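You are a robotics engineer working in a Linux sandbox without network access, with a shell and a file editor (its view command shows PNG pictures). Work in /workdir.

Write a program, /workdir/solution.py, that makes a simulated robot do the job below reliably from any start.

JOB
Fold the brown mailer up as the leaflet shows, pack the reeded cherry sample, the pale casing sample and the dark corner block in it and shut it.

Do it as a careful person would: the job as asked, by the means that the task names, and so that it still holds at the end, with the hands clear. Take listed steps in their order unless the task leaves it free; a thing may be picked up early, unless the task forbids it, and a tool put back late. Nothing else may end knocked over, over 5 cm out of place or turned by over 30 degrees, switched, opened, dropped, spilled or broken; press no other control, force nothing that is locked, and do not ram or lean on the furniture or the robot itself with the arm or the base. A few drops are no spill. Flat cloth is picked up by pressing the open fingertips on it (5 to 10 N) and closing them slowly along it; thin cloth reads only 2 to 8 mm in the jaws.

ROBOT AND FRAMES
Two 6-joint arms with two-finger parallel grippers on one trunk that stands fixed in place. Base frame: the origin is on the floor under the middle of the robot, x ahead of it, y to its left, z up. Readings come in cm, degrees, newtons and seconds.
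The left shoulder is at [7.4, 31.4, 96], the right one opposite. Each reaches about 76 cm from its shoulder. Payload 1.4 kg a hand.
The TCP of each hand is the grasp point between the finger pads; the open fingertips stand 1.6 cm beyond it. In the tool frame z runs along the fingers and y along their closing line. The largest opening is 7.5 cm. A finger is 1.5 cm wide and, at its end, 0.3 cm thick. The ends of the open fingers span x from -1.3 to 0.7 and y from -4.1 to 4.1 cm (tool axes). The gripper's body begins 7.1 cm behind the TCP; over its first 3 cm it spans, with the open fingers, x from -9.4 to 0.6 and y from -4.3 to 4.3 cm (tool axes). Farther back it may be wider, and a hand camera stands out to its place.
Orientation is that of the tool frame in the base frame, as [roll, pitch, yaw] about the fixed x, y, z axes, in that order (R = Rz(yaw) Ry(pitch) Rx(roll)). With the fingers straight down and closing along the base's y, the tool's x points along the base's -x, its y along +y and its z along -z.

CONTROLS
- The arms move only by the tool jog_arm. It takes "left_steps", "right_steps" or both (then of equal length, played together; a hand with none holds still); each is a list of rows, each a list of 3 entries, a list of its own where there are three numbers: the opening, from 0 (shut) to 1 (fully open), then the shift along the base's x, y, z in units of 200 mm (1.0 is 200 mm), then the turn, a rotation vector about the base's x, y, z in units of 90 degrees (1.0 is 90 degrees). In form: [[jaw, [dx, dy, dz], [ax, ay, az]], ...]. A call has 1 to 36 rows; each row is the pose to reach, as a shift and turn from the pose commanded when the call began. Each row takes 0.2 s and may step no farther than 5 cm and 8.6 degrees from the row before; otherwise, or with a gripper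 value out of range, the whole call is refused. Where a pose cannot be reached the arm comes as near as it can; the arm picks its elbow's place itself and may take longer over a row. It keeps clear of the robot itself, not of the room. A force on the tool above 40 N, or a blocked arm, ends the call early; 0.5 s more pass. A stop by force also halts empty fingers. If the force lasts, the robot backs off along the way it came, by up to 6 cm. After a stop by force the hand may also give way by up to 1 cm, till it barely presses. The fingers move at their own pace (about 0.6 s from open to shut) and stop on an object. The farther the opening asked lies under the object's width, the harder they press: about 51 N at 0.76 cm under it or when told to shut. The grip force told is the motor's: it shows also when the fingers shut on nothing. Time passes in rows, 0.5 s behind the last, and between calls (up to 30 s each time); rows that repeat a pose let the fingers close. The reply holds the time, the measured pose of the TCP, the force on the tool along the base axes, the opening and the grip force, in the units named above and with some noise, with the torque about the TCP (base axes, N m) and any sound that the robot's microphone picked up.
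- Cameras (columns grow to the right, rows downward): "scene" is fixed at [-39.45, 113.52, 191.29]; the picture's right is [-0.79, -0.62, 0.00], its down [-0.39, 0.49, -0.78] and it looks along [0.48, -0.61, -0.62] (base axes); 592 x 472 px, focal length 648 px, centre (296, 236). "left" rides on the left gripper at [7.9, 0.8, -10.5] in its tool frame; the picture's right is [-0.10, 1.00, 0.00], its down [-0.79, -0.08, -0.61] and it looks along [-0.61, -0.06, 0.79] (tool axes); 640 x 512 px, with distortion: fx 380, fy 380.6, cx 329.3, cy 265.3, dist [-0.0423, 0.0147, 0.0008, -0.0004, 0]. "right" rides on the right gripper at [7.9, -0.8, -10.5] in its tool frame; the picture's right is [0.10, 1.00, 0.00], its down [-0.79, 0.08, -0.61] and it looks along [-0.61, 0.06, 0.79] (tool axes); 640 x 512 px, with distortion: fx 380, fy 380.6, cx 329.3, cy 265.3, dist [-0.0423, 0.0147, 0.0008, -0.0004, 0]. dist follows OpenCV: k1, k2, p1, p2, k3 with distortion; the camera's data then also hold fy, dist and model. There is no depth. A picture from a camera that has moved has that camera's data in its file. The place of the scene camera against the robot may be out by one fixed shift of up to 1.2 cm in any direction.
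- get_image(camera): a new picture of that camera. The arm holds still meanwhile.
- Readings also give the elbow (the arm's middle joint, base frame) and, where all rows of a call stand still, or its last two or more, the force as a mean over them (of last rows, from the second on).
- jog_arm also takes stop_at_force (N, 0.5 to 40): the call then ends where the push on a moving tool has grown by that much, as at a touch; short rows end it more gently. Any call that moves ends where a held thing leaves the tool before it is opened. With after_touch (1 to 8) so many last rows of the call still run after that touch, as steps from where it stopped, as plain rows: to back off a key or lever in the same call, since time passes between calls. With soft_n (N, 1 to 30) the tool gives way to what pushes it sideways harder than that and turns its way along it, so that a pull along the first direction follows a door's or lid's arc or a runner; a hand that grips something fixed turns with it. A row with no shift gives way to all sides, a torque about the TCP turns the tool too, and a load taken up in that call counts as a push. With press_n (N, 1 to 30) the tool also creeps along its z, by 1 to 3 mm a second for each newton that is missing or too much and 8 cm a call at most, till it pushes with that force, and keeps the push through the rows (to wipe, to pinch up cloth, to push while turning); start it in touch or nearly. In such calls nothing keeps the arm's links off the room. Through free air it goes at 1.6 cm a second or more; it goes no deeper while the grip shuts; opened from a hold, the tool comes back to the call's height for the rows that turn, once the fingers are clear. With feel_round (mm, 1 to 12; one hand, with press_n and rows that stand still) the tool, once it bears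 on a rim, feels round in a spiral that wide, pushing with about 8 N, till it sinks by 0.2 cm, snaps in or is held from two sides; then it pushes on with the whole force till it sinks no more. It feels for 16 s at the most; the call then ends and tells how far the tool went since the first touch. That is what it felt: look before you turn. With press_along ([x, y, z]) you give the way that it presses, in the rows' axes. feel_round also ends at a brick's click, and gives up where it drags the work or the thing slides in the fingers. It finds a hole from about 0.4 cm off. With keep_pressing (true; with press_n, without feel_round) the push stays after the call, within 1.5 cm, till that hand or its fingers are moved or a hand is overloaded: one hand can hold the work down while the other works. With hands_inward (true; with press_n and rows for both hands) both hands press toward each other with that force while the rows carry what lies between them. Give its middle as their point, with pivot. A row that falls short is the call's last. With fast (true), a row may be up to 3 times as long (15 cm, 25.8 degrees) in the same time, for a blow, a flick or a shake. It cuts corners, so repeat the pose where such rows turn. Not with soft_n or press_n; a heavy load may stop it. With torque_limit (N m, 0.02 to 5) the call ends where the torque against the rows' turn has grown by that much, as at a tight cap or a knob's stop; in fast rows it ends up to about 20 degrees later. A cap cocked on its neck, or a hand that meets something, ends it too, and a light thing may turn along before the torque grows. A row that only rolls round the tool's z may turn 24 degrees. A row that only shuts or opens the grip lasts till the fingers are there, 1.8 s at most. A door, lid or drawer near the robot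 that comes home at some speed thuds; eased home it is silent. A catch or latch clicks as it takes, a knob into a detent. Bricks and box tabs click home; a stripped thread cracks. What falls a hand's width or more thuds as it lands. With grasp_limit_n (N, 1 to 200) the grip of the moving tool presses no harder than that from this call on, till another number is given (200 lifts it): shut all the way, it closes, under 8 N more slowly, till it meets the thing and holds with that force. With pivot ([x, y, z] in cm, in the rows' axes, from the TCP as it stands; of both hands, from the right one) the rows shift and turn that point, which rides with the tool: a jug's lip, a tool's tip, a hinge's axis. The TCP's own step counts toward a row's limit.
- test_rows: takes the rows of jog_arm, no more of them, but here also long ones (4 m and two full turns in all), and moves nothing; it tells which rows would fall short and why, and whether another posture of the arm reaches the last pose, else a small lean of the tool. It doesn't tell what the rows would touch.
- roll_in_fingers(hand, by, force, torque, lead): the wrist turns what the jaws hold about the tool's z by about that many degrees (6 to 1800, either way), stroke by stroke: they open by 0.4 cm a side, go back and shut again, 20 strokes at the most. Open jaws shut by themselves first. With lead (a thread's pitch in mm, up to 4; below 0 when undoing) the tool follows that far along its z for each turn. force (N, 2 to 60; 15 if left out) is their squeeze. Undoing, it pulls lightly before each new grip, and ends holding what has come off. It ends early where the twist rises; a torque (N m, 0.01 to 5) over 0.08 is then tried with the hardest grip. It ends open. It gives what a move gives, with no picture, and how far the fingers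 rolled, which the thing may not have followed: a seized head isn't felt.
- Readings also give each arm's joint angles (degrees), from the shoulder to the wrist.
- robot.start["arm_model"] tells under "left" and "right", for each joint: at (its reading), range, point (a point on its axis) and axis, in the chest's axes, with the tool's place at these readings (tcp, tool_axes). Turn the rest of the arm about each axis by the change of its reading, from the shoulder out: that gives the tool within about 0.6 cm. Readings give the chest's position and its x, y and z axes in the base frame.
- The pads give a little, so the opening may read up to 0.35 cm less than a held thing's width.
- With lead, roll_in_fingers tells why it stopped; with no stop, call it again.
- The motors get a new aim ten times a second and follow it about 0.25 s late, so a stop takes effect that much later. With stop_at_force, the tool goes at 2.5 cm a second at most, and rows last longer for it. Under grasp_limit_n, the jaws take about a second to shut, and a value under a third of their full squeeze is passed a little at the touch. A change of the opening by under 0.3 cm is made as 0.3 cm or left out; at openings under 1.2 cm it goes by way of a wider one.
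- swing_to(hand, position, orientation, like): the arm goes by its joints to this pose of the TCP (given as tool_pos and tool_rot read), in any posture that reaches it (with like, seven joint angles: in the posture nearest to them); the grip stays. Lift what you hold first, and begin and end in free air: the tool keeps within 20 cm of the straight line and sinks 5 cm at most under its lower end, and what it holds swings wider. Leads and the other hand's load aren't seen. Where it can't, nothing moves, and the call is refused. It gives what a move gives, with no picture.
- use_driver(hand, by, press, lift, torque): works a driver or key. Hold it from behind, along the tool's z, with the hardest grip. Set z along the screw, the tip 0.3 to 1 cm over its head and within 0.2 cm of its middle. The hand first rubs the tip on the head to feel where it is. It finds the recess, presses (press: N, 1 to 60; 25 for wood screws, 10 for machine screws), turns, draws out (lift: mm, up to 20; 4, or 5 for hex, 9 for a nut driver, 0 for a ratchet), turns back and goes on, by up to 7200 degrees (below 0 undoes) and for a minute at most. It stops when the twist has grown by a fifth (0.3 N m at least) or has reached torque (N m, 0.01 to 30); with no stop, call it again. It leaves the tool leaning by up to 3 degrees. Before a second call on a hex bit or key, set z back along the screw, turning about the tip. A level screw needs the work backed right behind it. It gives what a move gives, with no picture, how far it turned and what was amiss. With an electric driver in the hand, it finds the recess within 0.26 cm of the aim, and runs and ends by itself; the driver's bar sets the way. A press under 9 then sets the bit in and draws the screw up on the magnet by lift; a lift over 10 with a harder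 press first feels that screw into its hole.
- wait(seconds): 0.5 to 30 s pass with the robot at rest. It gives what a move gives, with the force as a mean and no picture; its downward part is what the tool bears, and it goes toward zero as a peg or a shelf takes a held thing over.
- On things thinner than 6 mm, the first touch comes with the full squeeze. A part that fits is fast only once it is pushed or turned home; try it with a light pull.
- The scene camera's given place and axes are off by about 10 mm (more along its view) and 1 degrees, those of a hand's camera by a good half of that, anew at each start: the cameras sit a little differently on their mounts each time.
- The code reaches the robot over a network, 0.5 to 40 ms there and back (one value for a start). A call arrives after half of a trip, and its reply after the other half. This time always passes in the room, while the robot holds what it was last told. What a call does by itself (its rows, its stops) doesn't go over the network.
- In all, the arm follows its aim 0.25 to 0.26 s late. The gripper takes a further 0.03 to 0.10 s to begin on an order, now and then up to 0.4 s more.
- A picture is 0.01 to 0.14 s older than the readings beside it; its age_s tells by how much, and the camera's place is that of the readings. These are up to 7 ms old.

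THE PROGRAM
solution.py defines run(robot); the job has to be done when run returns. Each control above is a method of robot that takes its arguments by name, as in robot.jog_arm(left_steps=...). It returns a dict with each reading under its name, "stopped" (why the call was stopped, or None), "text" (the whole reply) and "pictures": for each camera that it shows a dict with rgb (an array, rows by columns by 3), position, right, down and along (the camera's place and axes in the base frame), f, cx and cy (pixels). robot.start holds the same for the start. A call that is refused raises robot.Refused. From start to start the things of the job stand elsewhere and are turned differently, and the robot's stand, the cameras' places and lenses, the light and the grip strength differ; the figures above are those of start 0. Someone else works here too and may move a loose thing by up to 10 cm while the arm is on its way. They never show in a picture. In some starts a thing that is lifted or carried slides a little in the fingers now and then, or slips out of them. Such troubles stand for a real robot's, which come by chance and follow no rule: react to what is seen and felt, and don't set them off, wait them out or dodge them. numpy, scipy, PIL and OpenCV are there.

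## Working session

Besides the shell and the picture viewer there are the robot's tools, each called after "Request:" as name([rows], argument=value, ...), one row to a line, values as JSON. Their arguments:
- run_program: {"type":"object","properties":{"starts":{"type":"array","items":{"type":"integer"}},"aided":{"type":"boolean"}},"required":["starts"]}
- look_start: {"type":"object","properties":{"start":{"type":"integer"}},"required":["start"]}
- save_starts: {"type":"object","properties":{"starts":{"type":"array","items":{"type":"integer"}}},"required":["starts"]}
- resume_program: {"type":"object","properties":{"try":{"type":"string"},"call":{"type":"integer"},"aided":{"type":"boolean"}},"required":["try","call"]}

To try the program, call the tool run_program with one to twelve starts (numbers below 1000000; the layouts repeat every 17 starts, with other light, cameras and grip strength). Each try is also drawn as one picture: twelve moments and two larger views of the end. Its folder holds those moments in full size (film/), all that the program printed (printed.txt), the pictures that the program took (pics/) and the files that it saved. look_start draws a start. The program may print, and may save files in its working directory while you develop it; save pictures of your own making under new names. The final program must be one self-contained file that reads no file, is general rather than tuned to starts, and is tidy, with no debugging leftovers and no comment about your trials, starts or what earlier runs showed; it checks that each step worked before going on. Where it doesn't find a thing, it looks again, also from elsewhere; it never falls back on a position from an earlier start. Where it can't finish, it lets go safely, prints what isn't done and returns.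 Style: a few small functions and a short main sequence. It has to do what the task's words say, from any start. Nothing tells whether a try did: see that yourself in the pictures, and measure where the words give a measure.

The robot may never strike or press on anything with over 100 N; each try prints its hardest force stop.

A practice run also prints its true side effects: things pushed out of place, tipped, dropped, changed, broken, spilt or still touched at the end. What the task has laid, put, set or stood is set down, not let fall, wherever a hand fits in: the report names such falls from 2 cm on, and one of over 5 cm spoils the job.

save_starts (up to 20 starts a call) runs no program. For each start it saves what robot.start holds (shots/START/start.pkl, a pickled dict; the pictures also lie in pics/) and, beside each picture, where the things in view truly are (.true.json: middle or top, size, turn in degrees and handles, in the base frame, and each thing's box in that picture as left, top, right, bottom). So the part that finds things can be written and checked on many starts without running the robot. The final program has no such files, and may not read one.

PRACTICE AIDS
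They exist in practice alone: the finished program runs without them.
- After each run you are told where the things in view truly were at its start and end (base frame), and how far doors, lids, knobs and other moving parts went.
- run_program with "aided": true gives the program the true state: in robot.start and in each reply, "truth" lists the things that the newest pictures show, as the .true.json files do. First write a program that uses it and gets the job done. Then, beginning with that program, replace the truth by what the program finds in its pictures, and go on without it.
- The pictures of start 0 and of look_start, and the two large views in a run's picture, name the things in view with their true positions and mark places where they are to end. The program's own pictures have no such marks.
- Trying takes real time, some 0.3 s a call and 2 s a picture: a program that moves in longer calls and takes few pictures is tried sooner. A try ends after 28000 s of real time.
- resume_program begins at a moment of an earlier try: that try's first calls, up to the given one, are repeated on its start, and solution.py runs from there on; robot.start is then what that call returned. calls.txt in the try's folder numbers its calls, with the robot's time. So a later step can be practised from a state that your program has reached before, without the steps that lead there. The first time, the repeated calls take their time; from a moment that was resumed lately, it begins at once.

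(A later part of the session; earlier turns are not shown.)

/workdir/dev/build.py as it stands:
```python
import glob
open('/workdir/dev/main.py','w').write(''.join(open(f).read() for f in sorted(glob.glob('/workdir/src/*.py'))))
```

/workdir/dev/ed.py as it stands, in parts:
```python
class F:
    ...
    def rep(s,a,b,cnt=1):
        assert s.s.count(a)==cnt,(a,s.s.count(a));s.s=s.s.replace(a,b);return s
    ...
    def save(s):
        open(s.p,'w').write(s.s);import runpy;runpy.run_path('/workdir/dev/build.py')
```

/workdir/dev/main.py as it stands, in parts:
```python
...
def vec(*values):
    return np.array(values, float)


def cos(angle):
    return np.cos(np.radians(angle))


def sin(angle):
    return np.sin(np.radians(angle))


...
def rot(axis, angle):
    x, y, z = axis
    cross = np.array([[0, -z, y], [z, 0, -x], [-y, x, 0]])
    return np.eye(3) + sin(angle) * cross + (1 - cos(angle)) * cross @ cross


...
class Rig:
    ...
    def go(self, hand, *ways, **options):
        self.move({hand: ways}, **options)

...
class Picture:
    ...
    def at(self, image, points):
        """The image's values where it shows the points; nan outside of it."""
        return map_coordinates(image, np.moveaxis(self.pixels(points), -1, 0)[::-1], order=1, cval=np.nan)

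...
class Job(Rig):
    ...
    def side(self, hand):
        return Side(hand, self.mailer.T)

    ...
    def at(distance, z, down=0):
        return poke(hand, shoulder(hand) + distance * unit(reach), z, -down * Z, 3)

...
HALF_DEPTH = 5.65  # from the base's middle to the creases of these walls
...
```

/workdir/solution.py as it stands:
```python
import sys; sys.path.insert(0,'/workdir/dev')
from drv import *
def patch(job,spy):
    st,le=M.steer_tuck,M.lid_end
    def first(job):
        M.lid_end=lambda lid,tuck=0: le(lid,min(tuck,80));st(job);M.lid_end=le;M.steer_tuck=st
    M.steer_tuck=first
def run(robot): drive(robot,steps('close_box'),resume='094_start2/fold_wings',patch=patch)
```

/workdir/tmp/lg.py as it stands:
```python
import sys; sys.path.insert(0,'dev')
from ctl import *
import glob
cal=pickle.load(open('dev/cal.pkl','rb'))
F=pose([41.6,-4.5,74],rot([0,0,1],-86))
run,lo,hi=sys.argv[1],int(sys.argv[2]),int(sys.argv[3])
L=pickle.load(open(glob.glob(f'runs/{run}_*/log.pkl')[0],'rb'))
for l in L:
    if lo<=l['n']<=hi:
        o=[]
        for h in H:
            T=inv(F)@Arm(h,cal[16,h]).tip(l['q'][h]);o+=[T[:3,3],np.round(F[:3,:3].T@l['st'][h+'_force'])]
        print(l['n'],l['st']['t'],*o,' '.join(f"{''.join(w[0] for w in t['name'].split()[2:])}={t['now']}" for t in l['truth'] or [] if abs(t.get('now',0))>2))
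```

```bash
cd /workdir; cat src/d_fold.py
```

```text
# ---------------------------------------------------------------- the back and front walls

HALF_DEPTH = 5.65  # from the base's middle to the creases of these walls
SET_TIME = 9  # how long a crease is held so that it keeps its fold


def across(angle):
    """The way a panel's edge moves while it is raised through this angle."""
    return spoke(angle + 90)


def pinches_card(job, hand):
    return .1 < job.arms[hand].opening < .5


def lift_edge(job):
    """Raises the front wall's edge by friction with one finger and slips the other finger under it."""
    side, arm, gap, half = job.side('right'), job.arms['right'], 6.75, 3.5

    def at(out, z, tilt=0, lean=-5, yaw=7, inward=0, down=0):
        return side([11.95 + out, half - 2, z], tool(tilt, lean, 90, yaw), vec(-inward, 0, -down), gap,
                    vec(.54, half, 0))

    def arc(z, *slant, inward=7):
        return at(np.sqrt(17.6 ** 2 - z * z) - 17.6, z, *slant, inward=inward)

    job.relax('right')
    job.go('right', at(4, 10), at(2.5, 5), at(1, 1))
    job.go('right', at(1, -.4, down=.5), step=.3)
    floor = side.local(arm.place())[2] - .25
    job.go('right', *[at(0, floor, inward=force, down=.5) for force in (4, 8, 8)], step=.2)
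    job.go('right', at(0, floor, inward=7, down=.5), at(0, .7, inward=7), step=.15)
    job.go('right', arc(1.5), arc(2.24, 12, 12), arc(3.2, 29, 21, 5), arc(3.2, 29, 21, -8, inward=2.8), step=.3, turn=4)
    picture = job.look('right')
    flat, raised = (picture.fit(job.mailer.folded({'back': angle}, root='back'), ('back', 'front'), (), (.7, .4))[1]
                    for angle in (0, 10))
    if flat > raised:
        job.go('right', at(1, 6, 10, 10))
        return False
    point = vec(.54, -half, -2.2)
    place = side.local(apply(arm.tip(arm.goal), point))
    job.go('right', side(place + .5 * Z, tool(29, 21, 90, -13), gap=gap, point=point),
           side(place + Z, tool(22, 33, 90, -10), gap=gap, point=point), turn=5)
    job.go('right', side([9.45, -2, 2.6], tool(55), gap=5.25, point=pad(5.25)), step=.5, turn=5)
    return True


def pinch_base(job):
    """With a finger under the front wall, reaches in over it and pinches the base."""
    side, crease = job.side('right'), vec(-HALF_DEPTH, -4, .15)
    job.go('right', *[side(crease + 17.6 * spoke(angle) + (4 - angle / 6) * Y, tool(54, angle - 10), gap=5.25,
                           point=pad(5.25) - 2.4 * Z) for angle in (18, 26, 34)])
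    job.go('right', *[side(crease + 10.3 * spoke(33), tool(56, 24), gap=gap, point=pad(gap))
                      for gap in (5.25, 3.75, 3, 2.25, 1.5, .75, .3, 0, 0, 0)], step=1)
    return pinches_card(job, 'right')


@retried('the blank could not be lifted', 6)
def get_under_blank(job):
    job.go('right', pointing('right', job.mailer.T[:3, 3] - 9 * Y, 18, 15, 5, gap=FULL_GAP))
    job.see('right')
    return any(lift_edge(job) for _ in range(2)) and pinch_base(job)


def take_base(job):
    """The left hand holds the blank down till the right one has its base between the fingers."""
    def holding(out, z, down=0, tilt=55):
        return job.side('left')([out, 0, z], tool(tilt), -down * Z)

    job.relax()
    job.go('left', holding(12, 8), holding(8.5, 1.2))
    job.hold('left', holding(8.5, .1, 2), holding(8.5, .1, 14), step=.4)
    get_under_blank(job)
    job.go('left', holding(8.5, .3), holding(12, 3.5), holding(32, 10, tilt=30), aloft('left'))
    job.holder = None


def at_crease(hand, y):
    """A hand's side of the back crease, once the blank has been slid to bring that to y."""
    return Side(hand, flat_pose(FLAT_PLACE[0, 3], y))


def on_base(y, angle, push=ORIGIN, gap=0, radius=10.3):
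    return at_crease('right', y)(vec(0, -4, .15) + radius * spoke(angle), tool(90 - angle, 24), push, gap)


def flip_base(job, y):
    """Turns the base over against the table, which folds the back crease as far as the ears allow."""
    def at(crease, angle, down=0):
        way = on_base(crease, angle, -down * Z)
        return way._replace(T=way.T @ pose(4.93 * Z), point=4.93 * Z)

    job.go('right', at(-24, 33), *[at(-24, angle, 3) for angle in range(40, 131, 5)], at(-24, 135, 5))
    job.wait(6)
    job.go('right', *[at(-24, angle, 2) for angle in range(130, 69, -10)], at(-20, 70), at(y, 70),
           *[at(y, angle, 1) for angle in (60, 45, 35, 25)], within=.2)


def overfold_back(job, y):
    """A left fingertip folds the back wall far enough that it will stand upright."""
    side, crease, base = at_crease('left', y), vec(0, -3.5, .15), 25

    def at(wall, force=0):
        return side(crease + 5.2 * spoke(wall - base) - .2 * across(wall - base),
                    tool(np.interp(wall, [80, 150], [60, 45]), 20), force * across(wall - base))

    def beside(out, z, tilt):
        return side(crease + [out, 0, z], tool(tilt, 20))

    job.relax('left')
    job.go('left', beside(24, 8, 50), beside(12, 3.5, 60), at(70), within=.3)
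    for walls in (80, 90, 100), (110, 120, 130), (138, 145), (151, 156), (160,):
        stages = [(wall, np.interp(wall, [70, 130, 158], [0, 10, 16])) for wall in walls]
        job.move({'left': [at(*stage) for stage in stages],
                  'right': [on_base(y, base, .3 * force * across(base) - [.7 * force * sin(wall - base), 0, 2])
                            for wall, force in stages]}, step=.5, within=.3, tries=2)
    job.wait(12)
    job.relax()
    job.move({'left': [at(140, 7), at(120, 4), at(100), at(80), beside(14, 4, 60), beside(28, 9, 40), aloft('left')],
              'right': [on_base(y, base, vec(-inward, 0, -1)) for inward in (5, 3, 0)]})


def fold_back_wall(job):
    y = 2
    take_base(job)
    flip_base(job, y)
    overfold_back(job, y)
    if not pinches_card(job, 'right'):
        raise Trouble('the blank slipped out of the fingers')
    job.go('right', *[on_base(y, angle, -Z) for angle in (40, 55, 70, 86)], within=.2)
    job.relax()
    job.go('right', *[on_base(y, 86, gap=gap) for gap in (2.2, 5.2, 5.2)], on_base(y, 86, gap=5.2, radius=22),
           aloft('right'))
    job.mailer = Mailer(flat_pose(FLAT_PLACE[0, 3], y - HALF_DEPTH), {'back': 78}, 'back')


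def on_front_wall(job, back, front=0, radius=3.2, gap=0, down=0):
    """The left fingers on both faces of the front wall, while the back wall lies on the table."""
    place = vec(HALF_DEPTH, -5, .15) + 11.3 * spoke(180 - back) + radius * spoke(180 - back - front)
    return job.side('left')(place, tool(back + front - 90, 28), -down * Z, gap)


@retried('the front wall could not be pinched')
def take_front_wall(job):
    job.relax()
    job.go('left', pointing('left', apply(job.mailer.T, [2, 9, 0]), 26, 30, 12))
    back, _ = job.see('left', 'back', 'front')
    job.go('left', on_front_wall(job, back, 0, 13, 6), on_front_wall(job, back, gap=6), within=.2)
    job.go('left', *[on_front_wall(job, back, gap=gap) for gap in (4.5, 3, 1.5, .75, 0, 0, 0)])
    return pinches_card(job, 'left') or let_go(job, 'left')


def fold_front_wall(job):
    """The left hand pinches the front wall, lays the base down and turns the box to face the robot."""
    take_front_wall(job)
    job.go('left', on_front_wall(job, min(job.mailer.folds['back'], 70)),
           *[on_front_wall(job, 60 * (1 - t), 90 * t) for t in np.linspace(0, 1, 6)],
           on_front_wall(job, 0, 90, down=2), step=1.5, turn=4)
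    way, T = on_front_wall(job, 0, 90, down=1), job.mailer.T
    job.go('left', *[way._replace(T=blend(T, STATION, t) @ inv(T) @ way.T) for t in np.linspace(.1, 1, 10)], turn=5)
    job.mailer = Mailer(STATION, {'back': 82, 'front': 90})
    job.hold('left', job.side('left')([5, -HALF_DEPTH, 3.35], tool(28, 0, -90), -4 * Z))
    if not pinches_card(job, 'left'):
        raise Trouble('the front wall slipped out of the fingers')


# ---------------------------------------------------------------- the side walls

def overlook(job, hand, *creases, **options):
    """Looks at the box from the hand's side and measures it."""
    job.relax(hand)
    job.go(hand, job.side(hand)([22.5, -7, 18], tool(35, 11)), step=3)
    return job.see(hand, *creases, **options)


def fold_of(job, hand, flap, expected, wall='back'):
    """Looks at the box and gives the fold of a flap."""
    job.expect({flap: expected})
    overlook(job, hand, wall)
    job.expect({flap: job.picture.scan(job.mailer, flap)})
    return job.mailer.folds[flap]


def rocked(job, hand, angle):
    """The holding hand's waypoint that lifts the working hand's end of the box off the table."""
    edge = job.side(OTHER[hand]).frame @ pose(9.8 * X)
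    return job.grip._replace(T=edge @ pose(R=rot(Y, angle)) @ inv(edge) @ job.grip.T, push=ORIGIN)


@retried('the {} {} ear does not stay folded')
def fold_ear(job, hand, wall):
    """A fingertip swings the ear of the 'back' or 'front' wall inward, far enough that it stays."""
    side, end = job.side(hand), 1 if wall == 'back' else -1

    def at(angle, radius=4, z=None, force=0):
        if wall == 'back':  # the hand leans late, or it would bear on the ear's top edge
            slope, z = 89, z or 1.8
            slant = np.interp(angle, [75, 105], [50, 45]), np.interp(angle, [-25, 0, 30, 60, 90, 105], [9, 0, 0, 12, 35, 45])
        else:
            slope, z = 90, z or 3
            slant = np.interp(angle, [45, 110], [15, 40]), 25 - max(0, angle) / 14.5
        inside = radius * sin(angle) - .6 * cos(angle)
        return side([9.5 + radius * cos(angle) + .5 * sin(angle),
                     end * (HALF_DEPTH + z * cos(slope) - inside * sin(slope)), z * sin(slope) + inside * cos(slope)],
                    tool(*slant), -force * vec(sin(angle), end * cos(angle), 0))

    if wall == 'back':  # this ear may have been bent far outward on the table
        approach, last = [at(0, 14, 12), at(-25, 8, 4), at(-56, 6.3), at(-56), at(-40), at(-25)], 141
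    else:
        approach, last = [at(-30, 5, 11), at(-32)], 136
    job.go(hand, *approach, step=2, within=.3)
    for angles in (0, 15, 30), (45, 60), (75, 90), (105, 120), (last,):
        job.go(hand, *[at(angle, force=min(2, 1 + angle / 45)) for angle in angles], step=1, within=.3, tries=3)
    job.wait(SET_TIME)
    job.relax(hand)
    job.go(hand, at(110), at(90), at(70), at(60, 5, 10))
    return fold_of(job, hand, f'{hand} {wall} ear', 82) > 74


def swing_up(job, hand, start, arc):
    """Rocks the box, slips a fingertip under its side flap and takes that up along the arc."""
    side = job.side(hand)
    job.move({OTHER[hand]: [rocked(job, hand, 8)],
              hand: [side([start[0], 0, 10], tool(45, 25)), side([start[0], 0, start[2]], tool(56, 25))]}, within=.3)
    job.go(hand, side([start[1], 0, start[2]], tool(56, 25)), step=1)
    job.move({OTHER[hand]: [rocked(job, hand, 8), rocked(job, hand, 4), job.grip], hand: arc}, step=1)


@retried('the top of the {} wall does not stay folded')
def crease_top(job, hand):
    """Pre-folds the narrow top of the side wall while the front ear still holds the outer wall down."""
    side = job.side(hand)

    def arc(angle, force=0):
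        return side(vec(16.12, 0, .15) + 4.5 * spoke(angle) - .35 * across(angle),
                    tool(55 - max(0, angle - 110) * .4, 25), force * across(angle))

    swing_up(job, hand, (27, 20.5, 1.2), [arc(angle) for angle in (20, 35, 50)])
    for angles in (70, 90, 110), (125, 140, 152):
        job.go(hand, *[arc(angle, 3) for angle in angles], step=1, within=.3)
    job.wait(SET_TIME)
    job.relax(hand)
    job.go(hand, arc(130), arc(100), arc(80), side([22, 0, 10], tool(35, 25)))
    return fold_of(job, hand, f'{hand} top', 85) > 58


def straighten_back(job, hand):
    """Nudges the back wall from behind, by its wing, till it is nearly upright; any farther, and the
    wing would be in the side wall's way."""
    side, R = job.side(hand), tool(55, 8)
    for depth in 6.4, 5.9, 5.4, 4.9:
        if job.mailer.folds['back'] >= 84.5:
            return
        job.go(hand, side([19, 6, 14], R), side([17, 10.5, 13.5], R), side([10.5, 10, 12.5], R), side([10.5, 8, 12.5], R))
        job.go(hand, side([10.5, depth, 12.5], R, -1.5 * Y), step=.6, within=.2)
        job.relax(hand)
        job.go(hand, side([10.5, 7.5, 12.5], R), step=.4)
        job.go(hand, side([10.5, 9.5, 12.5], R), side([19, 9.5, 14], R))
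        overlook(job, hand, 'back')
        side = job.side(hand)
    if job.mailer.folds['back'] < 81:
        raise Trouble('the back wall does not stay upright')


@retried('the {} outer wall does not stay up')
def raise_outer_wall(job, hand):
    side = job.side(hand)

    def arc(angle, force=0):
        return side(vec(9.83, 0, .15) + 4.6 * spoke(angle) - .35 * across(angle), tool(58, 25), force * across(angle))

    swing_up(job, hand, (21.5, 14.8, 1), [arc(angle) for angle in (20, 32, 45)])
    job.go(hand, *[arc(angle, angle / 15) for angle in (55, 65, 75, 83, 90)], step=.5, within=.3)
    job.wait(7)
    job.relax(hand)
    job.go(hand, arc(70), arc(45), side([17, 0, 4], tool(58, 25)), side([21, 0, 9], tool(50, 25)))
    return fold_of(job, hand, f'{hand} outer', 48) > 30


@retried('the {} inner wall does not lock', 2)
def lock_inner_wall(job, hand):
    """One finger backs the outer wall while the other folds the inner wall down till its tabs click home."""
    straighten_back(job, hand)
    side = job.side(hand)

    def at(place, tilt, gap, push=ORIGIN):
        return side(place + .3 * Y, tool(tilt, 28), push, gap, pad(gap))

    def outer(angle, radius, tilt, force=0):
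        return at(vec(9.83, 0, .15) + radius * spoke(angle) - .15 * across(angle), tilt,
                  (6.4 - radius) / sin(tilt + angle - 90), force * (across(angle) - spoke(angle)))

    def inner(angle, radius, tilt):
        x, _, z = vec(9.13, 0, 6.44) - radius * spoke(angle) + .15 * across(angle)
        gap = (10 - x) / cos(tilt)
        return at(vec(10, 0, z - gap * sin(tilt)), tilt, gap, -2 * cos(angle) * Z)

    clicks = job.clicks
    job.go(hand, at(vec(21, 0, 8), 58, 6), at(vec(19, 0, 6), 58, 6), at(vec(16, 0, 4.4), 58, 6), within=.3)
    job.go(hand, outer(50, 4.5, 58), step=.5)
    job.go(hand, outer(60, 4.4, 50, 1), outer(70, 4.3, 42, 2), outer(80, 4.1, 33, 2), outer(90, 3.95, 24, 3),
           step=.4, turn=4, within=.3, tries=2)
    job.go(hand, inner(15, 4.7, 12), inner(30, 4.9, 6), inner(45, 5, 3), inner(60, 5.3, 1),
           step=.4, turn=4, within=.3, tries=2)
    job.go(hand, *[at(vec(10, 0, 1.6), 0, gap) for gap in (3.2, 2.8, 2.4, 2, 1.6, 1.2, .7, 0, 0, 0)], step=.4, turn=4)
    for forces in (3,), (3,), (200, 3), (3,):  # the tabs sink into their slots only under a light grip
        for force in forces:
            job.jaws(hand, 0, force)
        job.wait(SET_TIME)
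        job.jaws(hand, 2)
        if job.clicks >= clicks + 2:
            job.expect({f'{hand} {name}': 90 for name in ('outer', 'top', 'inner', 'back ear', 'front ear')})
            return True
    let_go(job, hand)
    overlook(job, hand, 'back')
    return False


def fold_side(job, hand):
    overlook(job, hand, 'back')
    fold_ear(job, hand, 'back')
    crease_top(job, hand)
    fold_ear(job, hand, 'front')
    straighten_back(job, hand)
    raise_outer_wall(job, hand)
    lock_inner_wall(job, hand)


def astride(side, gap=0, z=2.8, down=0):
    """The fingers on both faces of a finished side wall, the wrist leaning out of the other one's way."""
    return side([9.5, .3, z], tool(0, 40), -down * Z, gap)


def fold_right_side(job):
    fold_side(job, 'right')
    side, held = job.side('right'), job.grip._replace(push=ORIGIN, gap=3.75)
    job.relax()
    job.hold('right', *[astride(side, gap) for gap in (2.2, 2.2, .8, 0, 0)], astride(side, down=4))
    job.go('left', held, held, held, held._replace(T=pose([0, 5, 10]) @ held.T))


def fold_left_side(job):
    fold_side(job, 'left')
    job.relax()
    job.move({side.hand: [*[astride(side, 2.6)] * 3, astride(side, 2.6, 12), side([24, -6, 22], tool(10, 10))]
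              for side in map(job.side, HANDS)})
    job.holder = None
    job.expect({'back': 90, 'front': 90})
```

```bash
cd /workdir; cat src/e_pack.py; cat dev/sol_drive.py; cat dev/drv.py; cat dev/res.sh
```

```text
# ---------------------------------------------------------------- packing

def place_in_box(job, hand, name):
    """Sets the held sample down in the box and pushes it along into its slot."""
    side, slot, loose = job.side(hand), -SIGN[hand] * KINDS[name].slot, KINDS[name].width + .6
    out, swing = np.clip(slot, -3.8, 3.8), -np.sign(slot)

    def at(x, z, gap=3, tilt=0, down=0, away=0):
        return side([x, away, z], tool(tilt, PACKING_LEAN), -down * Z, gap, vec(.54, 0, 0))

    job.go(hand, at(24, 3.5, away=-2), at(19, 10, away=-2))
    if not grips(job, hand, name):
        return False
    job.go(hand, at(out, 10), at(out, 8), within=.25)
    job.go(hand, at(out, 3), step=1, within=.2)
    job.go(hand, at(out, .3, down=2), step=.5)
    held = grips(job, hand, name)
    job.go(hand, *[at(out, .8, loose)] * 3, at(slot - .3 * swing, 1.1, loose, 15 * swing), step=.5, turn=3, within=.2)
    job.go(hand, at(out, 8, loose, 10 * swing), at(out, 13, loose), at(14, 15, loose, 15, away=-4))
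    return held


def lies_in_box(job, hand, name):
    job.relax(hand)
    job.go(hand, job.side(hand)([9, -4, 17], tool(20, 5)))
    job.see(hand, 'lid')
    kind = KINDS[name]
    spots = vec(*itertools.product(kind.slot + vec(-1, 0, 1), (0, 1, 2), [1.2]))
    hue = np.median(job.picture.at(job.picture.hue, apply(job.mailer.T, spots)))
    job.go(hand, aloft(hand))
    return (hue - 1.05) * np.sign(kind.hue - 1) > .15


@retried('the {} could not be packed', 6)
def pack(job, name):
    find_sample(job, name)
    if not ready_to_pack(job, name):
        put_aside(job, name)
    if not (taken := pick_up(job, name, [PACKING_LEAN])):
        return False
    set_down = place_in_box(job, taken[0], name)
    return lies_in_box(job, taken[0], name) or set_down


def pack_samples(job):
    overlook(job, 'left', 'lid')
    for name in KINDS:
        pack(job, name)


# ---------------------------------------------------------------- the lid

SLANT_IN = tool(45, 0, -90)  # reaches in from the side, with the fingers closing across the lid


def lid_end(lid, tuck=0):
    """The frame on the tuck flap's crease, with z along the flap, at these folds."""
    return pose([0, HALF_DEPTH, 6.47], rot(X, lid)) @ pose([0, 0, 10.96], rot(X, tuck))


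def on_lid(side, back=0, gap=0, down=0):
    """The fingers on both faces of the upright lid, or drawn back from there."""
    return side(vec(3.5, HALF_DEPTH, 15.4) + back * spoke(45), SLANT_IN, -down * Z, gap)


def beside_lid(side):
    return side([20, 3, 25], tool(40, 5, -70), gap=5.2)


@retried('the lid could not be pinched')
def take_lid(job, hand):
    overlook(job, hand, 'lid')
    side = job.side(hand)
    job.go(hand, beside_lid(side), on_lid(side, 11, 5.2), within=.3)
    job.go(hand, on_lid(side, 0, 5.2), within=.2)
    job.hold(hand, *[on_lid(side, 0, gap) for gap in (3.75, 2.25, 1.1, 0, 0, 0)], on_lid(side, down=3))
    return pinches_card(job, hand) or leave_lid(job, side)


def leave_lid(job, side):
    job.holder = None
    job.go(side.hand, on_lid(side), *[on_lid(side, 0, 4.5)] * 3, on_lid(side, 11, 4.5), beside_lid(side))


@retried('the {} wing does not stay folded')
def fold_wing(job, hand):
    """A fingertip swings the lid's wing inward, far enough that it springs back to a right angle."""
    side = job.side(hand)

    def at(angle, radius=4.4, z=13, force=0):
        return side([8.7 + radius * cos(angle) + .5 * sin(angle), HALF_DEPTH - radius * sin(angle) + .6 * cos(angle), z],
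                    tool(np.interp(angle, [90, 150], [50, 55]), np.interp(angle, [0, 60, 150], [5, 15, 40])),
                    -force * vec(sin(angle), cos(angle), 0))

    job.go(hand, at(0, 14, 16), at(-15, 10), at(-25), within=.3)
    for angles in range(0, 76, 15), (90, 105, 120), (135, 146):
        job.go(hand, *[at(angle, force=angle / 60) for angle in angles], step=1, within=.3, tries=2)
    job.wait(SET_TIME)
    job.relax(hand)
    job.go(hand, at(130, force=1), at(110), at(90), at(70), at(50, 10))
    return fold_of(job, hand, f'{hand} wing', 86, 'lid') > 70


def fold_wings(job):
    for hand, holder in ('right', 'left'), ('left', 'right'):
        take_lid(job, holder)
        overlook(job, hand, 'lid')
        fold_wing(job, hand)
        job.expect({}, T=STATION)
        job.go(holder, on_lid(job.side(holder)), step=.5, within=.2)
        leave_lid(job, job.side(holder))


def lid_folds(job, hand, *creases):
    """Looks at the box and measures its lid, wherever that has sprung to."""
    return overlook(job, hand, 'lid', *creases, guesses=[{}] + [{'lid': lid, 'tuck': 55} for lid in (55, 30, 0)])


@contextlib.contextmanager
def backed_up(job, out):
    """Keeps a left fingertip behind the back wall, so that the box neither slides nor tips."""
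    lid_folds(job, 'left')
    side = job.side('left')
    *path, touch = [side([20, 8, 14], tool(45, 8)), side([13, 8.2, 8], tool(50, 4)),
                    *[side([out, y, 5], tool(50, -3)) for y in (7.85, 6.45)]]
    job.go('left', *path, within=.3)
    job.hold('left', touch, step=.5, within=.15)
    try:
        yield
    finally:
        job.holder = None
        job.go('left', *path[::-1])


@retried('the tuck flap does not stay folded')
def crease_tuck(job):
    """The right hand pinches the tuck flap, sets the lid upright by it and pre-folds it."""
    def at(lid, tuck, back=0, gap=0, down=0):
        R = rot(X, min(lid + tuck, 60 if lid > 0 else 90))
        return side(apply(lid_end(lid, tuck), [3.5, 0, 3]) + back * R @ spoke(45), R @ SLANT_IN, -down * Z, gap)

    start = vec(*lid_folds(job, 'right', 'tuck'))
    side, pinched = job.side('right'), start * 60 / max(start.sum(), 60)
    job.go('right', beside_lid(side), at(*start, 7, 5.2), within=.3)
    job.go('right', at(*start, 0, 5.2), within=.2)
    job.go('right', *[at(*folds, 0, gap) for folds, gap in zip(np.linspace(start, pinched, 6), (3.75, 2.25, 1.1, 0, 0, 0))])
    for stages in np.linspace(pinched, (-1, 60), 5)[1:], [(-6, 75), (-12, 90)], [(-15, 100), (-18, 107)]:
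        job.go('right', *[at(*folds, down=2) for folds in stages], step=1, turn=5, within=.3, tries=2)
    job.wait(SET_TIME)
    job.relax('right')
    job.go('right', at(-15, 100), at(-10, 85), at(-5, 70), *[at(-3, 65, 0, 3)] * 3, at(-3, 65, 7, 3), step=1.5, turn=5)
    job.go('right', before_lid(side))
    lid, tuck = lid_folds(job, 'right', 'tuck')
    return lid < 25 and tuck > 40


def before_lid(side):
    return side([19, -2, 25], tool(35, 15, -50), gap=6)


def turned(lean):
    return rot(X, lean) @ tool(42, 0, -90)


def steer_tuck(job):
    """One finger folds the tuck flap down and the other closes on the lid, so that they hold the corner
    between them; then the hand turns with the lid and swings the flap in behind the front wall."""
    side, start = job.side('right'), max(round(job.mailer.folds['lid']), 0)

    def at(lid, tuck, gap=None, off=.2, force=0):
        place = apply(lid_end(lid, tuck), [0, off, 3.6])
        lean = min(lid - 12 + (118 - tuck) / 3, 46)
        gap = gap or (.2 - apply(inv(lid_end(lid)), place)[1]) / cos(lid - lean)
        return side(place, turned(lean), lid_end(lid)[:3, :3] @ [0, -force, (57 - tuck) / 22], gap, -pad(gap, -.5))

    job.go('right', before_lid(side), side([11, 1, 24], tool(35, 10, -90), gap=6))
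    job.go('right', at(start, 57, 6, 3), at(start, 57, 6, 1.2), within=.3)
    job.go('right', *[at(start + tuck / 20 - 3, tuck, 6) for tuck in (60, 75, 90, 105, 115)], step=.6, within=.25)
    job.go('right', *[at(start + 3, 118)] * 3)
    for lid in [*range(start + 16, 68, 13), 72]:
        job.go('right', at(lid, 118, force=.5 + lid / 50), step=.5, turn=3, within=.4, tries=2)
    job.relax('right')


def press_lid(job, tucked_in):
    side = job.side('right')

    def on_top(lid, gap=6, down=0, off=.2):
        return side(apply(lid_end(lid), [0, off, -2.46]), turned(15), -down * Z, gap, pad(gap, .5))

    if tucked_in:
        job.go('right', before_lid(side), on_top(72, 4.5, off=5))
    else:
        steer_tuck(job)
    job.expect({'lid': 90, 'tuck': 90})
    job.go('right', on_top(74, 4.5, 3), on_top(76, down=3), step=.4, turn=3)
    job.go('right', on_top(82, down=6), on_top(90, down=10), step=.4, within=.3, tries=2)
    job.wait(8)
    job.relax('right')
    job.go('right', on_top(88, down=3), on_top(80), on_top(80, off=6))


@retried('the lid does not stay shut')
def shut_lid(job):
    """Brings the tuck flap in and presses the lid down; with its flaps inside it stays there."""
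    if not (tucked_in := job.mailer.folds['lid'] > 66):
        with backed_up(job, 7):
            crease_tuck(job)
    with backed_up(job, 3.5):
        press_lid(job, tucked_in)
    return lid_folds(job, 'right')[0] > 82


def close_box(job):
    shut_lid(job)
    job.move({hand: [aloft(hand)] for hand in HANDS})


# ---------------------------------------------------------------- the job

STEPS = {
    'find the things': survey,
    'make room for folding': make_room,
    'fold the back wall': fold_back_wall,
    'fold the front wall': fold_front_wall,
    'fold and lock the right wall': fold_right_side,
    'fold and lock the left wall': fold_left_side,
    'pack the samples': pack_samples,
    "fold the lid's wings": fold_wings,
    'shut the lid': close_box,
}


def run(robot):
    job = Job(robot)
    for number, step in enumerate(STEPS.values()):
        try:
            step(job)
        except Exception as trouble:
            for hand in HANDS:
                with contextlib.suppress(Trouble):
                    let_go(job, hand)
            return print(f'Gave up: {trouble}. Not done: {", ".join(list(STEPS)[number:])}.')
    print('The mailer is folded, packed and shut.')
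import sys; sys.path.insert(0,'/workdir/dev')
from drv import *
def run(robot): drive(robot,steps())
"""dev wrapper: runs steps of dev/main.py, logs truth against estimates, writes checkpoints"""
import sys,pickle,time,traceback,os,re
sys.path.insert(0,'/workdir/dev')
import main as M
from main import *
np.set_printoptions(precision=1,suppress=True,linewidth=250)
class Spy:
    def __init__(s,robot,n=0,truth=None):
        s.r=robot;s.n=n;s.truth=truth or {};s.fresh={};s.log=[];s.Refused=robot.Refused;s.start=robot.start;s.t=0;s.f=open('log.txt','w');s.job=None;s.take('start',{},robot.start)
    def say(s,*a): print(f'#{s.n} t{s.t:.0f}',*a,file=s.f,flush=True)
    def take(s,name,kw,r):
        s.t=r.get('t',s.t);s.last=r
        if 'truth' in r: s.fresh={t['name'].replace('brown mailer ',''):t for t in r['truth']};s.truth.update(s.fresh)
        if r.get('heard'): s.say('HEARD',r['heard'])
        if r.get('stopped'): s.say('STOPPED',r['stopped'])
        s.log.append(dict(n=s.n,name=name,kw=kw,r={k:v for k,v in r.items() if k not in('pictures','arm_model')},goal={h:(a.tip(a.goal),a.point,a.push,a.errors) for h,a in s.job.arms.items()} if s.job else None))
        if name=='get_image':
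            c=kw['camera'];d=r['pictures'][c];a=s.job.arms.get(c);s.log[-1].update(data={k:v for k,v in d.items() if k!='rgb'})
            if a and c+'_tool_pos' in r: a.read(r)
            s.log[-1]['T']=a.camera(a.q) if a else camera_pose(d)
    def __getattr__(s,name):
        def call(**kw):
            s.n+=1
            try: r=getattr(s.r,name)(**kw)
            except s.r.Refused as e: s.say('REFUSED',e);raise
            s.take(name,kw,r);return r
        return call
    def angles(s): return ' '.join(f"{''.join(w[0] for w in k.split())}={t['now']:.0f}" for k,t in sorted(s.fresh.items()) if 'now' in t and abs(t['now'])>1.5)
    def where(s):
        t=s.fresh.get('brown mailer');return f"box{t['centre']} y{t['yaw']:.0f} t{t['tilt']}" if t else 'box?'
def estimate(m):
    F=m.frames()[0];return f"est{F[:3,3]} y{bearing(F[:,0]):.1f} "+' '.join(f"{''.join(w[0] for w in k.split())}={v:.0f}" for k,v in m.folds.items())
def drive(robot,steps,resume=None,patch=None):
    t0=time.time()
    if resume:
        job,n,truth=pickle.load(open(f'/workdir/runs/{resume}.pkl','rb'));spy=job.robot=Spy(robot,n,truth)
    else: spy=Spy(robot);job=Job(spy)
    spy.job=job;shares=[];fits=[]
    def hook(owner,name,after):
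        f=getattr(owner,name)
        def g(*a,**k):
            try: r=f(*a,**k)
            except Trouble as e: spy.say('  trouble in',name,e);raise
            after(a,r);return r
        setattr(owner,name,g)
    def fitted(a,r): shares.append(round(r[1],2));fits.append((spy.n,a[0].T,a[1],a[2:],r))
    hook(Picture,'fit',fitted)
    def seen(a,r): spy.say('see',a[1],a[2:],(np.array(shares)*100).round(),'\n     ',estimate(job.mailer),'\n     ',spy.where(),spy.angles());shares.clear()
    hook(Job,'see',seen)
    hook(Picture,'scan',lambda a,r:spy.say('scan',a[2],r))
    hook(M,'let_go',lambda a,r:spy.say('let_go',a[1]))
    hook(Rig,'move',lambda a,r:0)
    def cal(a,r):
        spy.say('cal',r,np.array(shares)*100,'tips',len(a[2]),estimate(job.mailer),spy.where());shares.clear()
        for h,arm in job.arms.items(): spy.say('   ',h,arm.errors)
    hook(M,'fit_errors',cal)
    def noted(a,r): spy.say('samples',[f"{n.split()[0]} {s.place} e{s.place-spy.truth[n]['centre'][:2]} {wrap(s.heading-spy.truth[n]['yaw']-90,90):.0f}" if n in spy.truth else n for n,s in r.items()])
    hook(Job,'note_samples',noted)
    for n in('pick_up','parking_place','pull_closer'): hook(M,n,lambda a,r,n=n:spy.say(n,a[1],r))
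    for n in getattr(M,'TRACE',TRACE):
        if hasattr(M,n): hook(M,n,lambda a,r,n=n:spy.say('done',n,r if isinstance(r,(bool,float,np.bool_)) else '',[round(x.opening,2) for x in job.arms.values()]))
    if patch: patch(job,spy)
    try:
        for name,f in steps:
            f(job);spy.say('STEP',name,f'real {time.time()-t0:.0f}');print(name,spy.n,end='; ')
            job.robot=None;pickle.dump((job,spy.n,spy.truth),open(name+'.pkl','wb'));job.robot=spy
    except Exception as e:
        print('FAIL',spy.n,repr(e)[:300]);spy.say(traceback.format_exc())
    print(f'real {time.time()-t0:.0f} sim {spy.t:.0f}');pickle.dump((spy.log,fits),open('log.pkl','wb'))
TRACE='lift_edge pinch_base flip_base overfold_back straighten_back lock_inner_wall place_in_box lies_in_box take_lid crease_tuck shut_lid'.split()
def steps(first=None,last=None):
    S=[(n,getattr(M,n)) for n in 'survey make_room fold_back_wall fold_front_wall fold_right_side fold_left_side pack_samples fold_wings close_box'.split()];N=[n for n,_ in S]
    return S[N.index(first) if first else 0:N.index(last)+1 if last else None]
#!/bin/bash
# res.sh CHECKPOINT FIRST [LAST] : writes a resuming solution.py
L=${3:+,\'$3\'}
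cat > /workdir/solution.py <<EOF
import sys; sys.path.insert(0,'/workdir/dev')
from drv import *
def run(robot): drive(robot,steps('$2'$L),resume='$1')
EOF
```

```bash
cd /workdir; awk 'length>120{print FILENAME": "FNR": "length}' src/*.py; cat dev/ed.py; cat dev/lg.py; nproc
```

```text
src/d_fold.py: 200: 125
src/d_fold.py: 256: 122
src/e_pack.py: 93: 121
src/e_pack.py: 148: 124
class F:
    def __init__(s,name):
        import glob;s.p=glob.glob(f'/workdir/src/{name}*.py')[0];s.s=open(s.p).read()
    def rep(s,a,b,cnt=1):
        assert s.s.count(a)==cnt,(a,s.s.count(a));s.s=s.s.replace(a,b);return s
    def between(s,a,b,new):
        i=s.s.index(a);j=s.s.index(b,i) if b else len(s.s);s.s=s.s[:i]+new+s.s[j:];return s
    def save(s):
        open(s.p,'w').write(s.s);import runpy;runpy.run_path('/workdir/dev/build.py')
"""lg.py RUN:START [lo hi]: compact log; for 'see' shows est/true of measured creases and pose error"""
import sys,re,glob
r=sys.argv[1].split(':');d=sorted(glob.glob('/workdir/runs/%03d_start%s'%(int(r[0]),r[1])))[0]
lo,hi=map(int,sys.argv[2:4]) if len(sys.argv)>3 else (0,9999)
L=open(d+'/log.txt').read().split('\n');i=0
while i<len(L):
    l=L[i];i+=1;m=re.match(r'#(\d+) t\d+ (.*)',l)
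    if not m:
        if re.match(r'  File|main|\w*Error',l) and lo<=n<=hi: print(l.replace('File "/workdir/dev/','')[:120])
        continue
    n=int(m.group(1));t=m.group(2)
    if t.startswith('see'):
        e,b=L[i],L[i+1];i+=2
        if not lo<=n<=hi: continue
        names=[''.join(w[0] for w in k.split()) for k in re.findall(r"'([^']+)'",t)]
        E=dict(re.findall(r'(\w+)=(-?\d+)',e));B=dict(re.findall(r'(\w+)=(-?\d+)',b))
        al={'b':'bw','f':'fw','t':'tf','rt':'rwt','lt':'lwt','ro':'row','lo':'low','rw':'rlw','lw':'llw','ri':'riw','li':'liw'}
        pe=re.search(r'est\[(.*?)\] y(\S+)',e);pb=re.search(r'box\[(.*?)\] y(\S+) t(\S+)',b)
        sh=re.search(r'\[([\d. ]+)\]',t).group(1).replace('.','').split()
        print(n,t.split()[1][0],'/'.join(sh),','.join(pe.group(1).split()[:2]),pe.group(2),('| '+pb.group(1).replace(' ','')+' '+pb.group(2)+' t'+pb.group(3)) if pb else '|',' '.join(f"{k}={E.get(k)}/{B.get(al.get(k,k),'-')}" for k in names),'|',' '.join(f'{k}={v}' for k,v in B.items() if k not in [al.get(x,x) for x in names] and not 86<int(v)<97))
    elif lo<=n<=hi and not t.startswith(('    ','samples')) or ('-s' in sys.argv and lo<=n<=hi): print(n,t.replace('np.float64','').replace('array','')[:150])
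2
```

```bash
cd /workdir; cat > /tmp/e.py <<'EOF'
import sys; sys.path.insert(0,'dev')
from ed import F
F('d').rep("""            slant = np.interp(angle, [75, 105], [50, 45]), np.interp(angle, [-25, 0, 30, 60, 90, 105], [9, 0, 0, 12, 35, 45])
""","""            slant = (np.interp(angle, [75, 105], [50, 45]),
                     np.interp(angle, [-25, 0, 30, 60, 90, 105], [9, 0, 0, 12, 35, 45]))
""").rep("""        job.go(hand, side([19, 6, 14], R), side([17, 10.5, 13.5], R), side([10.5, 10, 12.5], R), side([10.5, 8, 12.5], R))
""","""        job.go(hand, *[side(p, R) for p in ([19, 6, 14], [17, 10.5, 13.5], [10.5, 10, 12.5], [10.5, 8, 12.5])])
""").save()
F('e').rep("""        return side([8.7 + radius * cos(angle) + .5 * sin(angle), HALF_DEPTH - radius * sin(angle) + .6 * cos(angle), z],
""","""        return side(vec(8.7, HALF_DEPTH, z) + rot(Z, -angle) @ [radius, .55, 0],
""").rep("""    job.go('right', *[at(*folds, 0, gap) for folds, gap in zip(np.linspace(start, pinched, 6), (3.75, 2.25, 1.1, 0, 0, 0))])
""","""    gaps = 3.75, 2.25, 1.1, 0, 0, 0
    job.go('right', *[at(*folds, 0, gap) for folds, gap in zip(np.linspace(start, pinched, len(gaps)), gaps)])
""").rep("""    return lid < 25 and tuck > 40
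""","""    return lid < 12 and tuck > 45
""").save()
EOF
python /tmp/e.py; cp dev/main.py solution.py; python -c "import solution"; python -m pyflakes solution.py 2>&1 | head
```

```text
python3.13: No module named pyflakes
```

Request:
run_program(starts=[4,8])

```text
start 4: the program ran to its end; ended at 973 s after 539 calls; force stops 0; side effects: none; picture: runs/101_start4/film.png
truly, at the start (base frame, cm): brown mailer middle [43.0, -5.1, 74.1], turned -115.0 degrees; reeded cherry sample middle [41.1, 24.8, 74.9], turned 68.0 degrees; brown mailer inside top [43.4, -5.2, 74.3], turned -115.0 degrees; pale casing sample middle [52.0, 25.2, 74.9], turned -81.0 degrees; dark corner block middle [42.9, -31.6, 74.9], turned -100.0 degrees; brown mailer right outer wall middle [37.4, -16.8, 74.1], turned to -0.0 degrees (shut 90.0, open 0.0); brown mailer right wall top middle [35.9, -19.9, 74.1], turned to 0.0 degrees (shut 90.0, open 0.0); brown mailer right inner wall middle [34.5, -23.0, 74.1], turned to 0.0 degrees (shut 90.0, open 0.0); brown mailer right front ear middle [30.0, -12.2, 74.1], turned to -0.0 degrees (shut 90.0, open 0.0); brown mailer right back ear middle [45.7, -19.6, 74.1], turned to 0.0 degrees (shut 90.0, open 0.0); brown mailer left front ear middle [40.3, 9.5, 74.1], turned to -0.0 degrees (shut 90.0, open 0.0); brown mailer front wall middle [35.1, -1.3, 74.1], turned to 0.0 degrees (shut 90.0, open 0.0); brown mailer back wall middle [51.0, -8.8, 74.1], turned to -0.0 degrees (shut 90.0, open 0.0); brown mailer right lid wing middle [54.1, -22.5, 74.1], turned to 0.0 degrees (shut 90.0, open 0.0); brown mailer left outer wall middle [48.6, 6.7, 74.1], turned to -0.0 degrees (shut 90.0, open 0.0); brown mailer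 left wall top middle [50.1, 9.8, 74.1], turned to 0.0 degrees (shut 90.0, open 0.0)
truly, at the end (base frame, cm): brown mailer middle [41.5, 0.5, 74.1], turned -85.0 degrees; reeded cherry sample middle [41.3, 6.5, 75.2], turned 89.0 degrees; brown mailer inside top [41.9, 0.5, 74.3], turned -85.0 degrees; pale casing sample middle [42.1, -5.6, 75.2], turned -82.0 degrees; dark corner block middle [41.4, 0.2, 75.2], turned -84.0 degrees; brown mailer left wall top middle [40.6, 10.0, 80.5], turned to 84.0 degrees (shut 90.0, open 0.0); brown mailer left outer wall middle [40.6, 10.3, 77.3], turned to 89.6 degrees (shut 90.0, open 0.0); brown mailer right wall top middle [42.4, -9.0, 80.5], turned to 84.4 degrees (shut 90.0, open 0.0); brown mailer left inner wall middle [40.7, 9.6, 77.4], turned to 95.3 degrees (shut 90.0, open 0.0); brown mailer left lid wing middle [40.8, 9.2, 77.9], turned to 89.1 degrees (shut 90.0, open 0.0); brown mailer right outer wall middle [42.4, -9.3, 77.3], turned to 89.6 degrees (shut 90.0, open 0.0); brown mailer right inner wall middle [42.4, -8.6, 77.4], turned to 94.9 degrees (shut 90.0, open 0.0); brown mailer right lid wing middle [42.4, -8.1, 77.9], turned to 90.1 degrees (shut 90.0, open 0.0); brown mailer right back ear middle [45.5, -8.7, 77.1], turned to 89.5 degrees (shut 90.0, open 0.0); brown mailer lid middle [41.6, 0.5, 80.2], turned to 91.5 degrees (shut 90.0, open 0.0); brown mailer front wall middle [35.8, 0.0, 77.3], turned to 89.4 degrees (shut 90.0, open 0.0)
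truly, parts that move: brown mailer right outer wall turns from 90 (shut) to 0 (open) degrees: -0 at the start, -0 to 90.4 on the way, 89.6 at the end; brown mailer right wall top turns from 90 (shut) to 0 (open) degrees: 0 at the start, -0.2 to 148.4 on the way, 84.4 at the end; brown mailer right inner wall turns from 90 (shut) to 0 (open) degrees: 0 at the start, 0 to 100.2 on the way, 94.9 at the end; brown mailer right front ear turns from 90 (shut) to 0 (open) degrees: -0 at the start, -0.1 to 142.6 on the way, 89.5 at the end; brown mailer right back ear turns from 90 (shut) to 0 (open) degrees: 0 at the start, -78.2 to 144.4 on the way, 89.5 at the end; brown mailer left front ear turns from 90 (shut) to 0 (open) degrees: -0 at the start, -1 to 143.7 on the way, 89.5 at the end; brown mailer front wall turns from 90 (shut) to 0 (open) degrees: 0 at the start, -1.5 to 90.2 on the way, 89.4 at the end; brown mailer back wall turns from 90 (shut) to 0 (open) degrees: -0 at the start, -0.1 to 161.1 on the way, 90.9 at the end
The mailer is folded, packed and shut.

start 8: the program ran to its end; ended at 974 s after 525 calls; force stops 0; side effects: none; picture: runs/101_start8/film.png
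truly, at the start (base frame, cm): brown mailer middle [41.1, -7.6, 74.1], turned -83.0 degrees; reeded cherry sample middle [37.9, 36.7, 74.9], turned -58.0 degrees; brown mailer inside top [41.5, -7.6, 74.3], turned -83.0 degrees; pale casing sample middle [55.8, 23.9, 74.9], turned -18.0 degrees; dark corner block middle [40.2, -39.2, 74.9], turned 109.0 degrees; brown mailer front wall middle [32.4, -8.7, 74.1], turned to -0.0 degrees (shut 90.0, open 0.0); brown mailer left inner wall middle [38.6, 12.1, 74.1], turned to 0.0 degrees (shut 90.0, open 0.0); brown mailer right front ear middle [34.0, -20.6, 74.1], turned to -0.0 degrees (shut 90.0, open 0.0); brown mailer left wall top middle [39.0, 8.7, 74.1], turned to 0.0 degrees (shut 90.0, open 0.0); brown mailer right outer wall middle [42.7, -20.5, 74.1], turned to -0.0 degrees (shut 90.0, open 0.0); brown mailer left outer wall middle [39.5, 5.3, 74.1], turned to -0.0 degrees (shut 90.0, open 0.0); brown mailer left front ear middle [31.0, 3.2, 74.1], turned to -0.0 degrees (shut 90.0, open 0.0); brown mailer right wall top middle [43.1, -24.0, 74.1], turned to 0.0 degrees (shut 90.0, open 0.0); brown mailer left back ear middle [48.2, 5.4, 74.1], turned to 0.0 degrees (shut 90.0, open 0.0); brown mailer back wall middle [49.8, -6.5, 74.1], turned to -0.0 degrees (shut 90.0, open 0.0); brown mailer right inner wall middle [43.6, -27.4, 74.1], turned to 0.0 degrees (shut 90.0, open 0.0)
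truly, at the end (base frame, cm): brown mailer middle [44.4, 0.4, 74.1], turned -86.0 degrees; reeded cherry sample middle [43.5, 6.1, 75.2], turned -87.0 degrees; brown mailer inside top [44.8, 0.5, 74.3], turned -86.0 degrees; pale casing sample middle [44.2, -5.6, 75.2], turned -86.0 degrees; dark corner block middle [44.1, 0.3, 75.2], turned 94.0 degrees; brown mailer left wall top middle [43.7, 9.9, 80.5], turned to 81.9 degrees (shut 90.0, open 0.0); brown mailer left outer wall middle [43.6, 10.3, 77.3], turned to 89.6 degrees (shut 90.0, open 0.0); brown mailer right wall top middle [45.1, -9.1, 80.5], turned to 84.0 degrees (shut 90.0, open 0.0); brown mailer left inner wall middle [43.7, 9.5, 77.4], turned to 97.4 degrees (shut 90.0, open 0.0); brown mailer left lid wing middle [43.9, 9.0, 77.9], turned to 93.3 degrees (shut 90.0, open 0.0); brown mailer right outer wall middle [45.1, -9.4, 77.3], turned to 89.6 degrees (shut 90.0, open 0.0); brown mailer right inner wall middle [45.0, -8.7, 77.4], turned to 95.3 degrees (shut 90.0, open 0.0); brown mailer right lid wing middle [45.1, -8.2, 77.9], turned to 90.9 degrees (shut 90.0, open 0.0); brown mailer right back ear middle [48.1, -8.8, 77.1], turned to 89.5 degrees (shut 90.0, open 0.0); brown mailer front wall middle [38.7, 0.0, 77.3], turned to 89.4 degrees (shut 90.0, open 0.0); brown mailer lid middle [44.4, 0.4, 80.2], turned to 91.5 degrees (shut 90.0, open 0.0)
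truly, parts that move: brown mailer front wall turns from 90 (shut) to 0 (open) degrees: -0 at the start, -1.1 to 90.5 on the way, 89.4 at the end; brown mailer left inner wall turns from 90 (shut) to 0 (open) degrees: 0 at the start, 0 to 110.4 on the way, 97.4 at the end; brown mailer right front ear turns from 90 (shut) to 0 (open) degrees: -0 at the start, -0 to 140.3 on the way, 89.5 at the end; brown mailer left wall top turns from 90 (shut) to 0 (open) degrees: 0 at the start, 0 to 150.3 on the way, 81.9 at the end; brown mailer right outer wall turns from 90 (shut) to 0 (open) degrees: -0 at the start, -0 to 90.4 on the way, 89.6 at the end; brown mailer left outer wall turns from 90 (shut) to 0 (open) degrees: -0 at the start, -0.5 to 90.4 on the way, 89.6 at the end; brown mailer left front ear turns from 90 (shut) to 0 (open) degrees: -0 at the start, -0 to 147.6 on the way, 89.5 at the end; brown mailer right wall top turns from 90 (shut) to 0 (open) degrees: 0 at the start, -0.2 to 149.1 on the way, 84 at the end
The mailer is folded, packed and shut.
```

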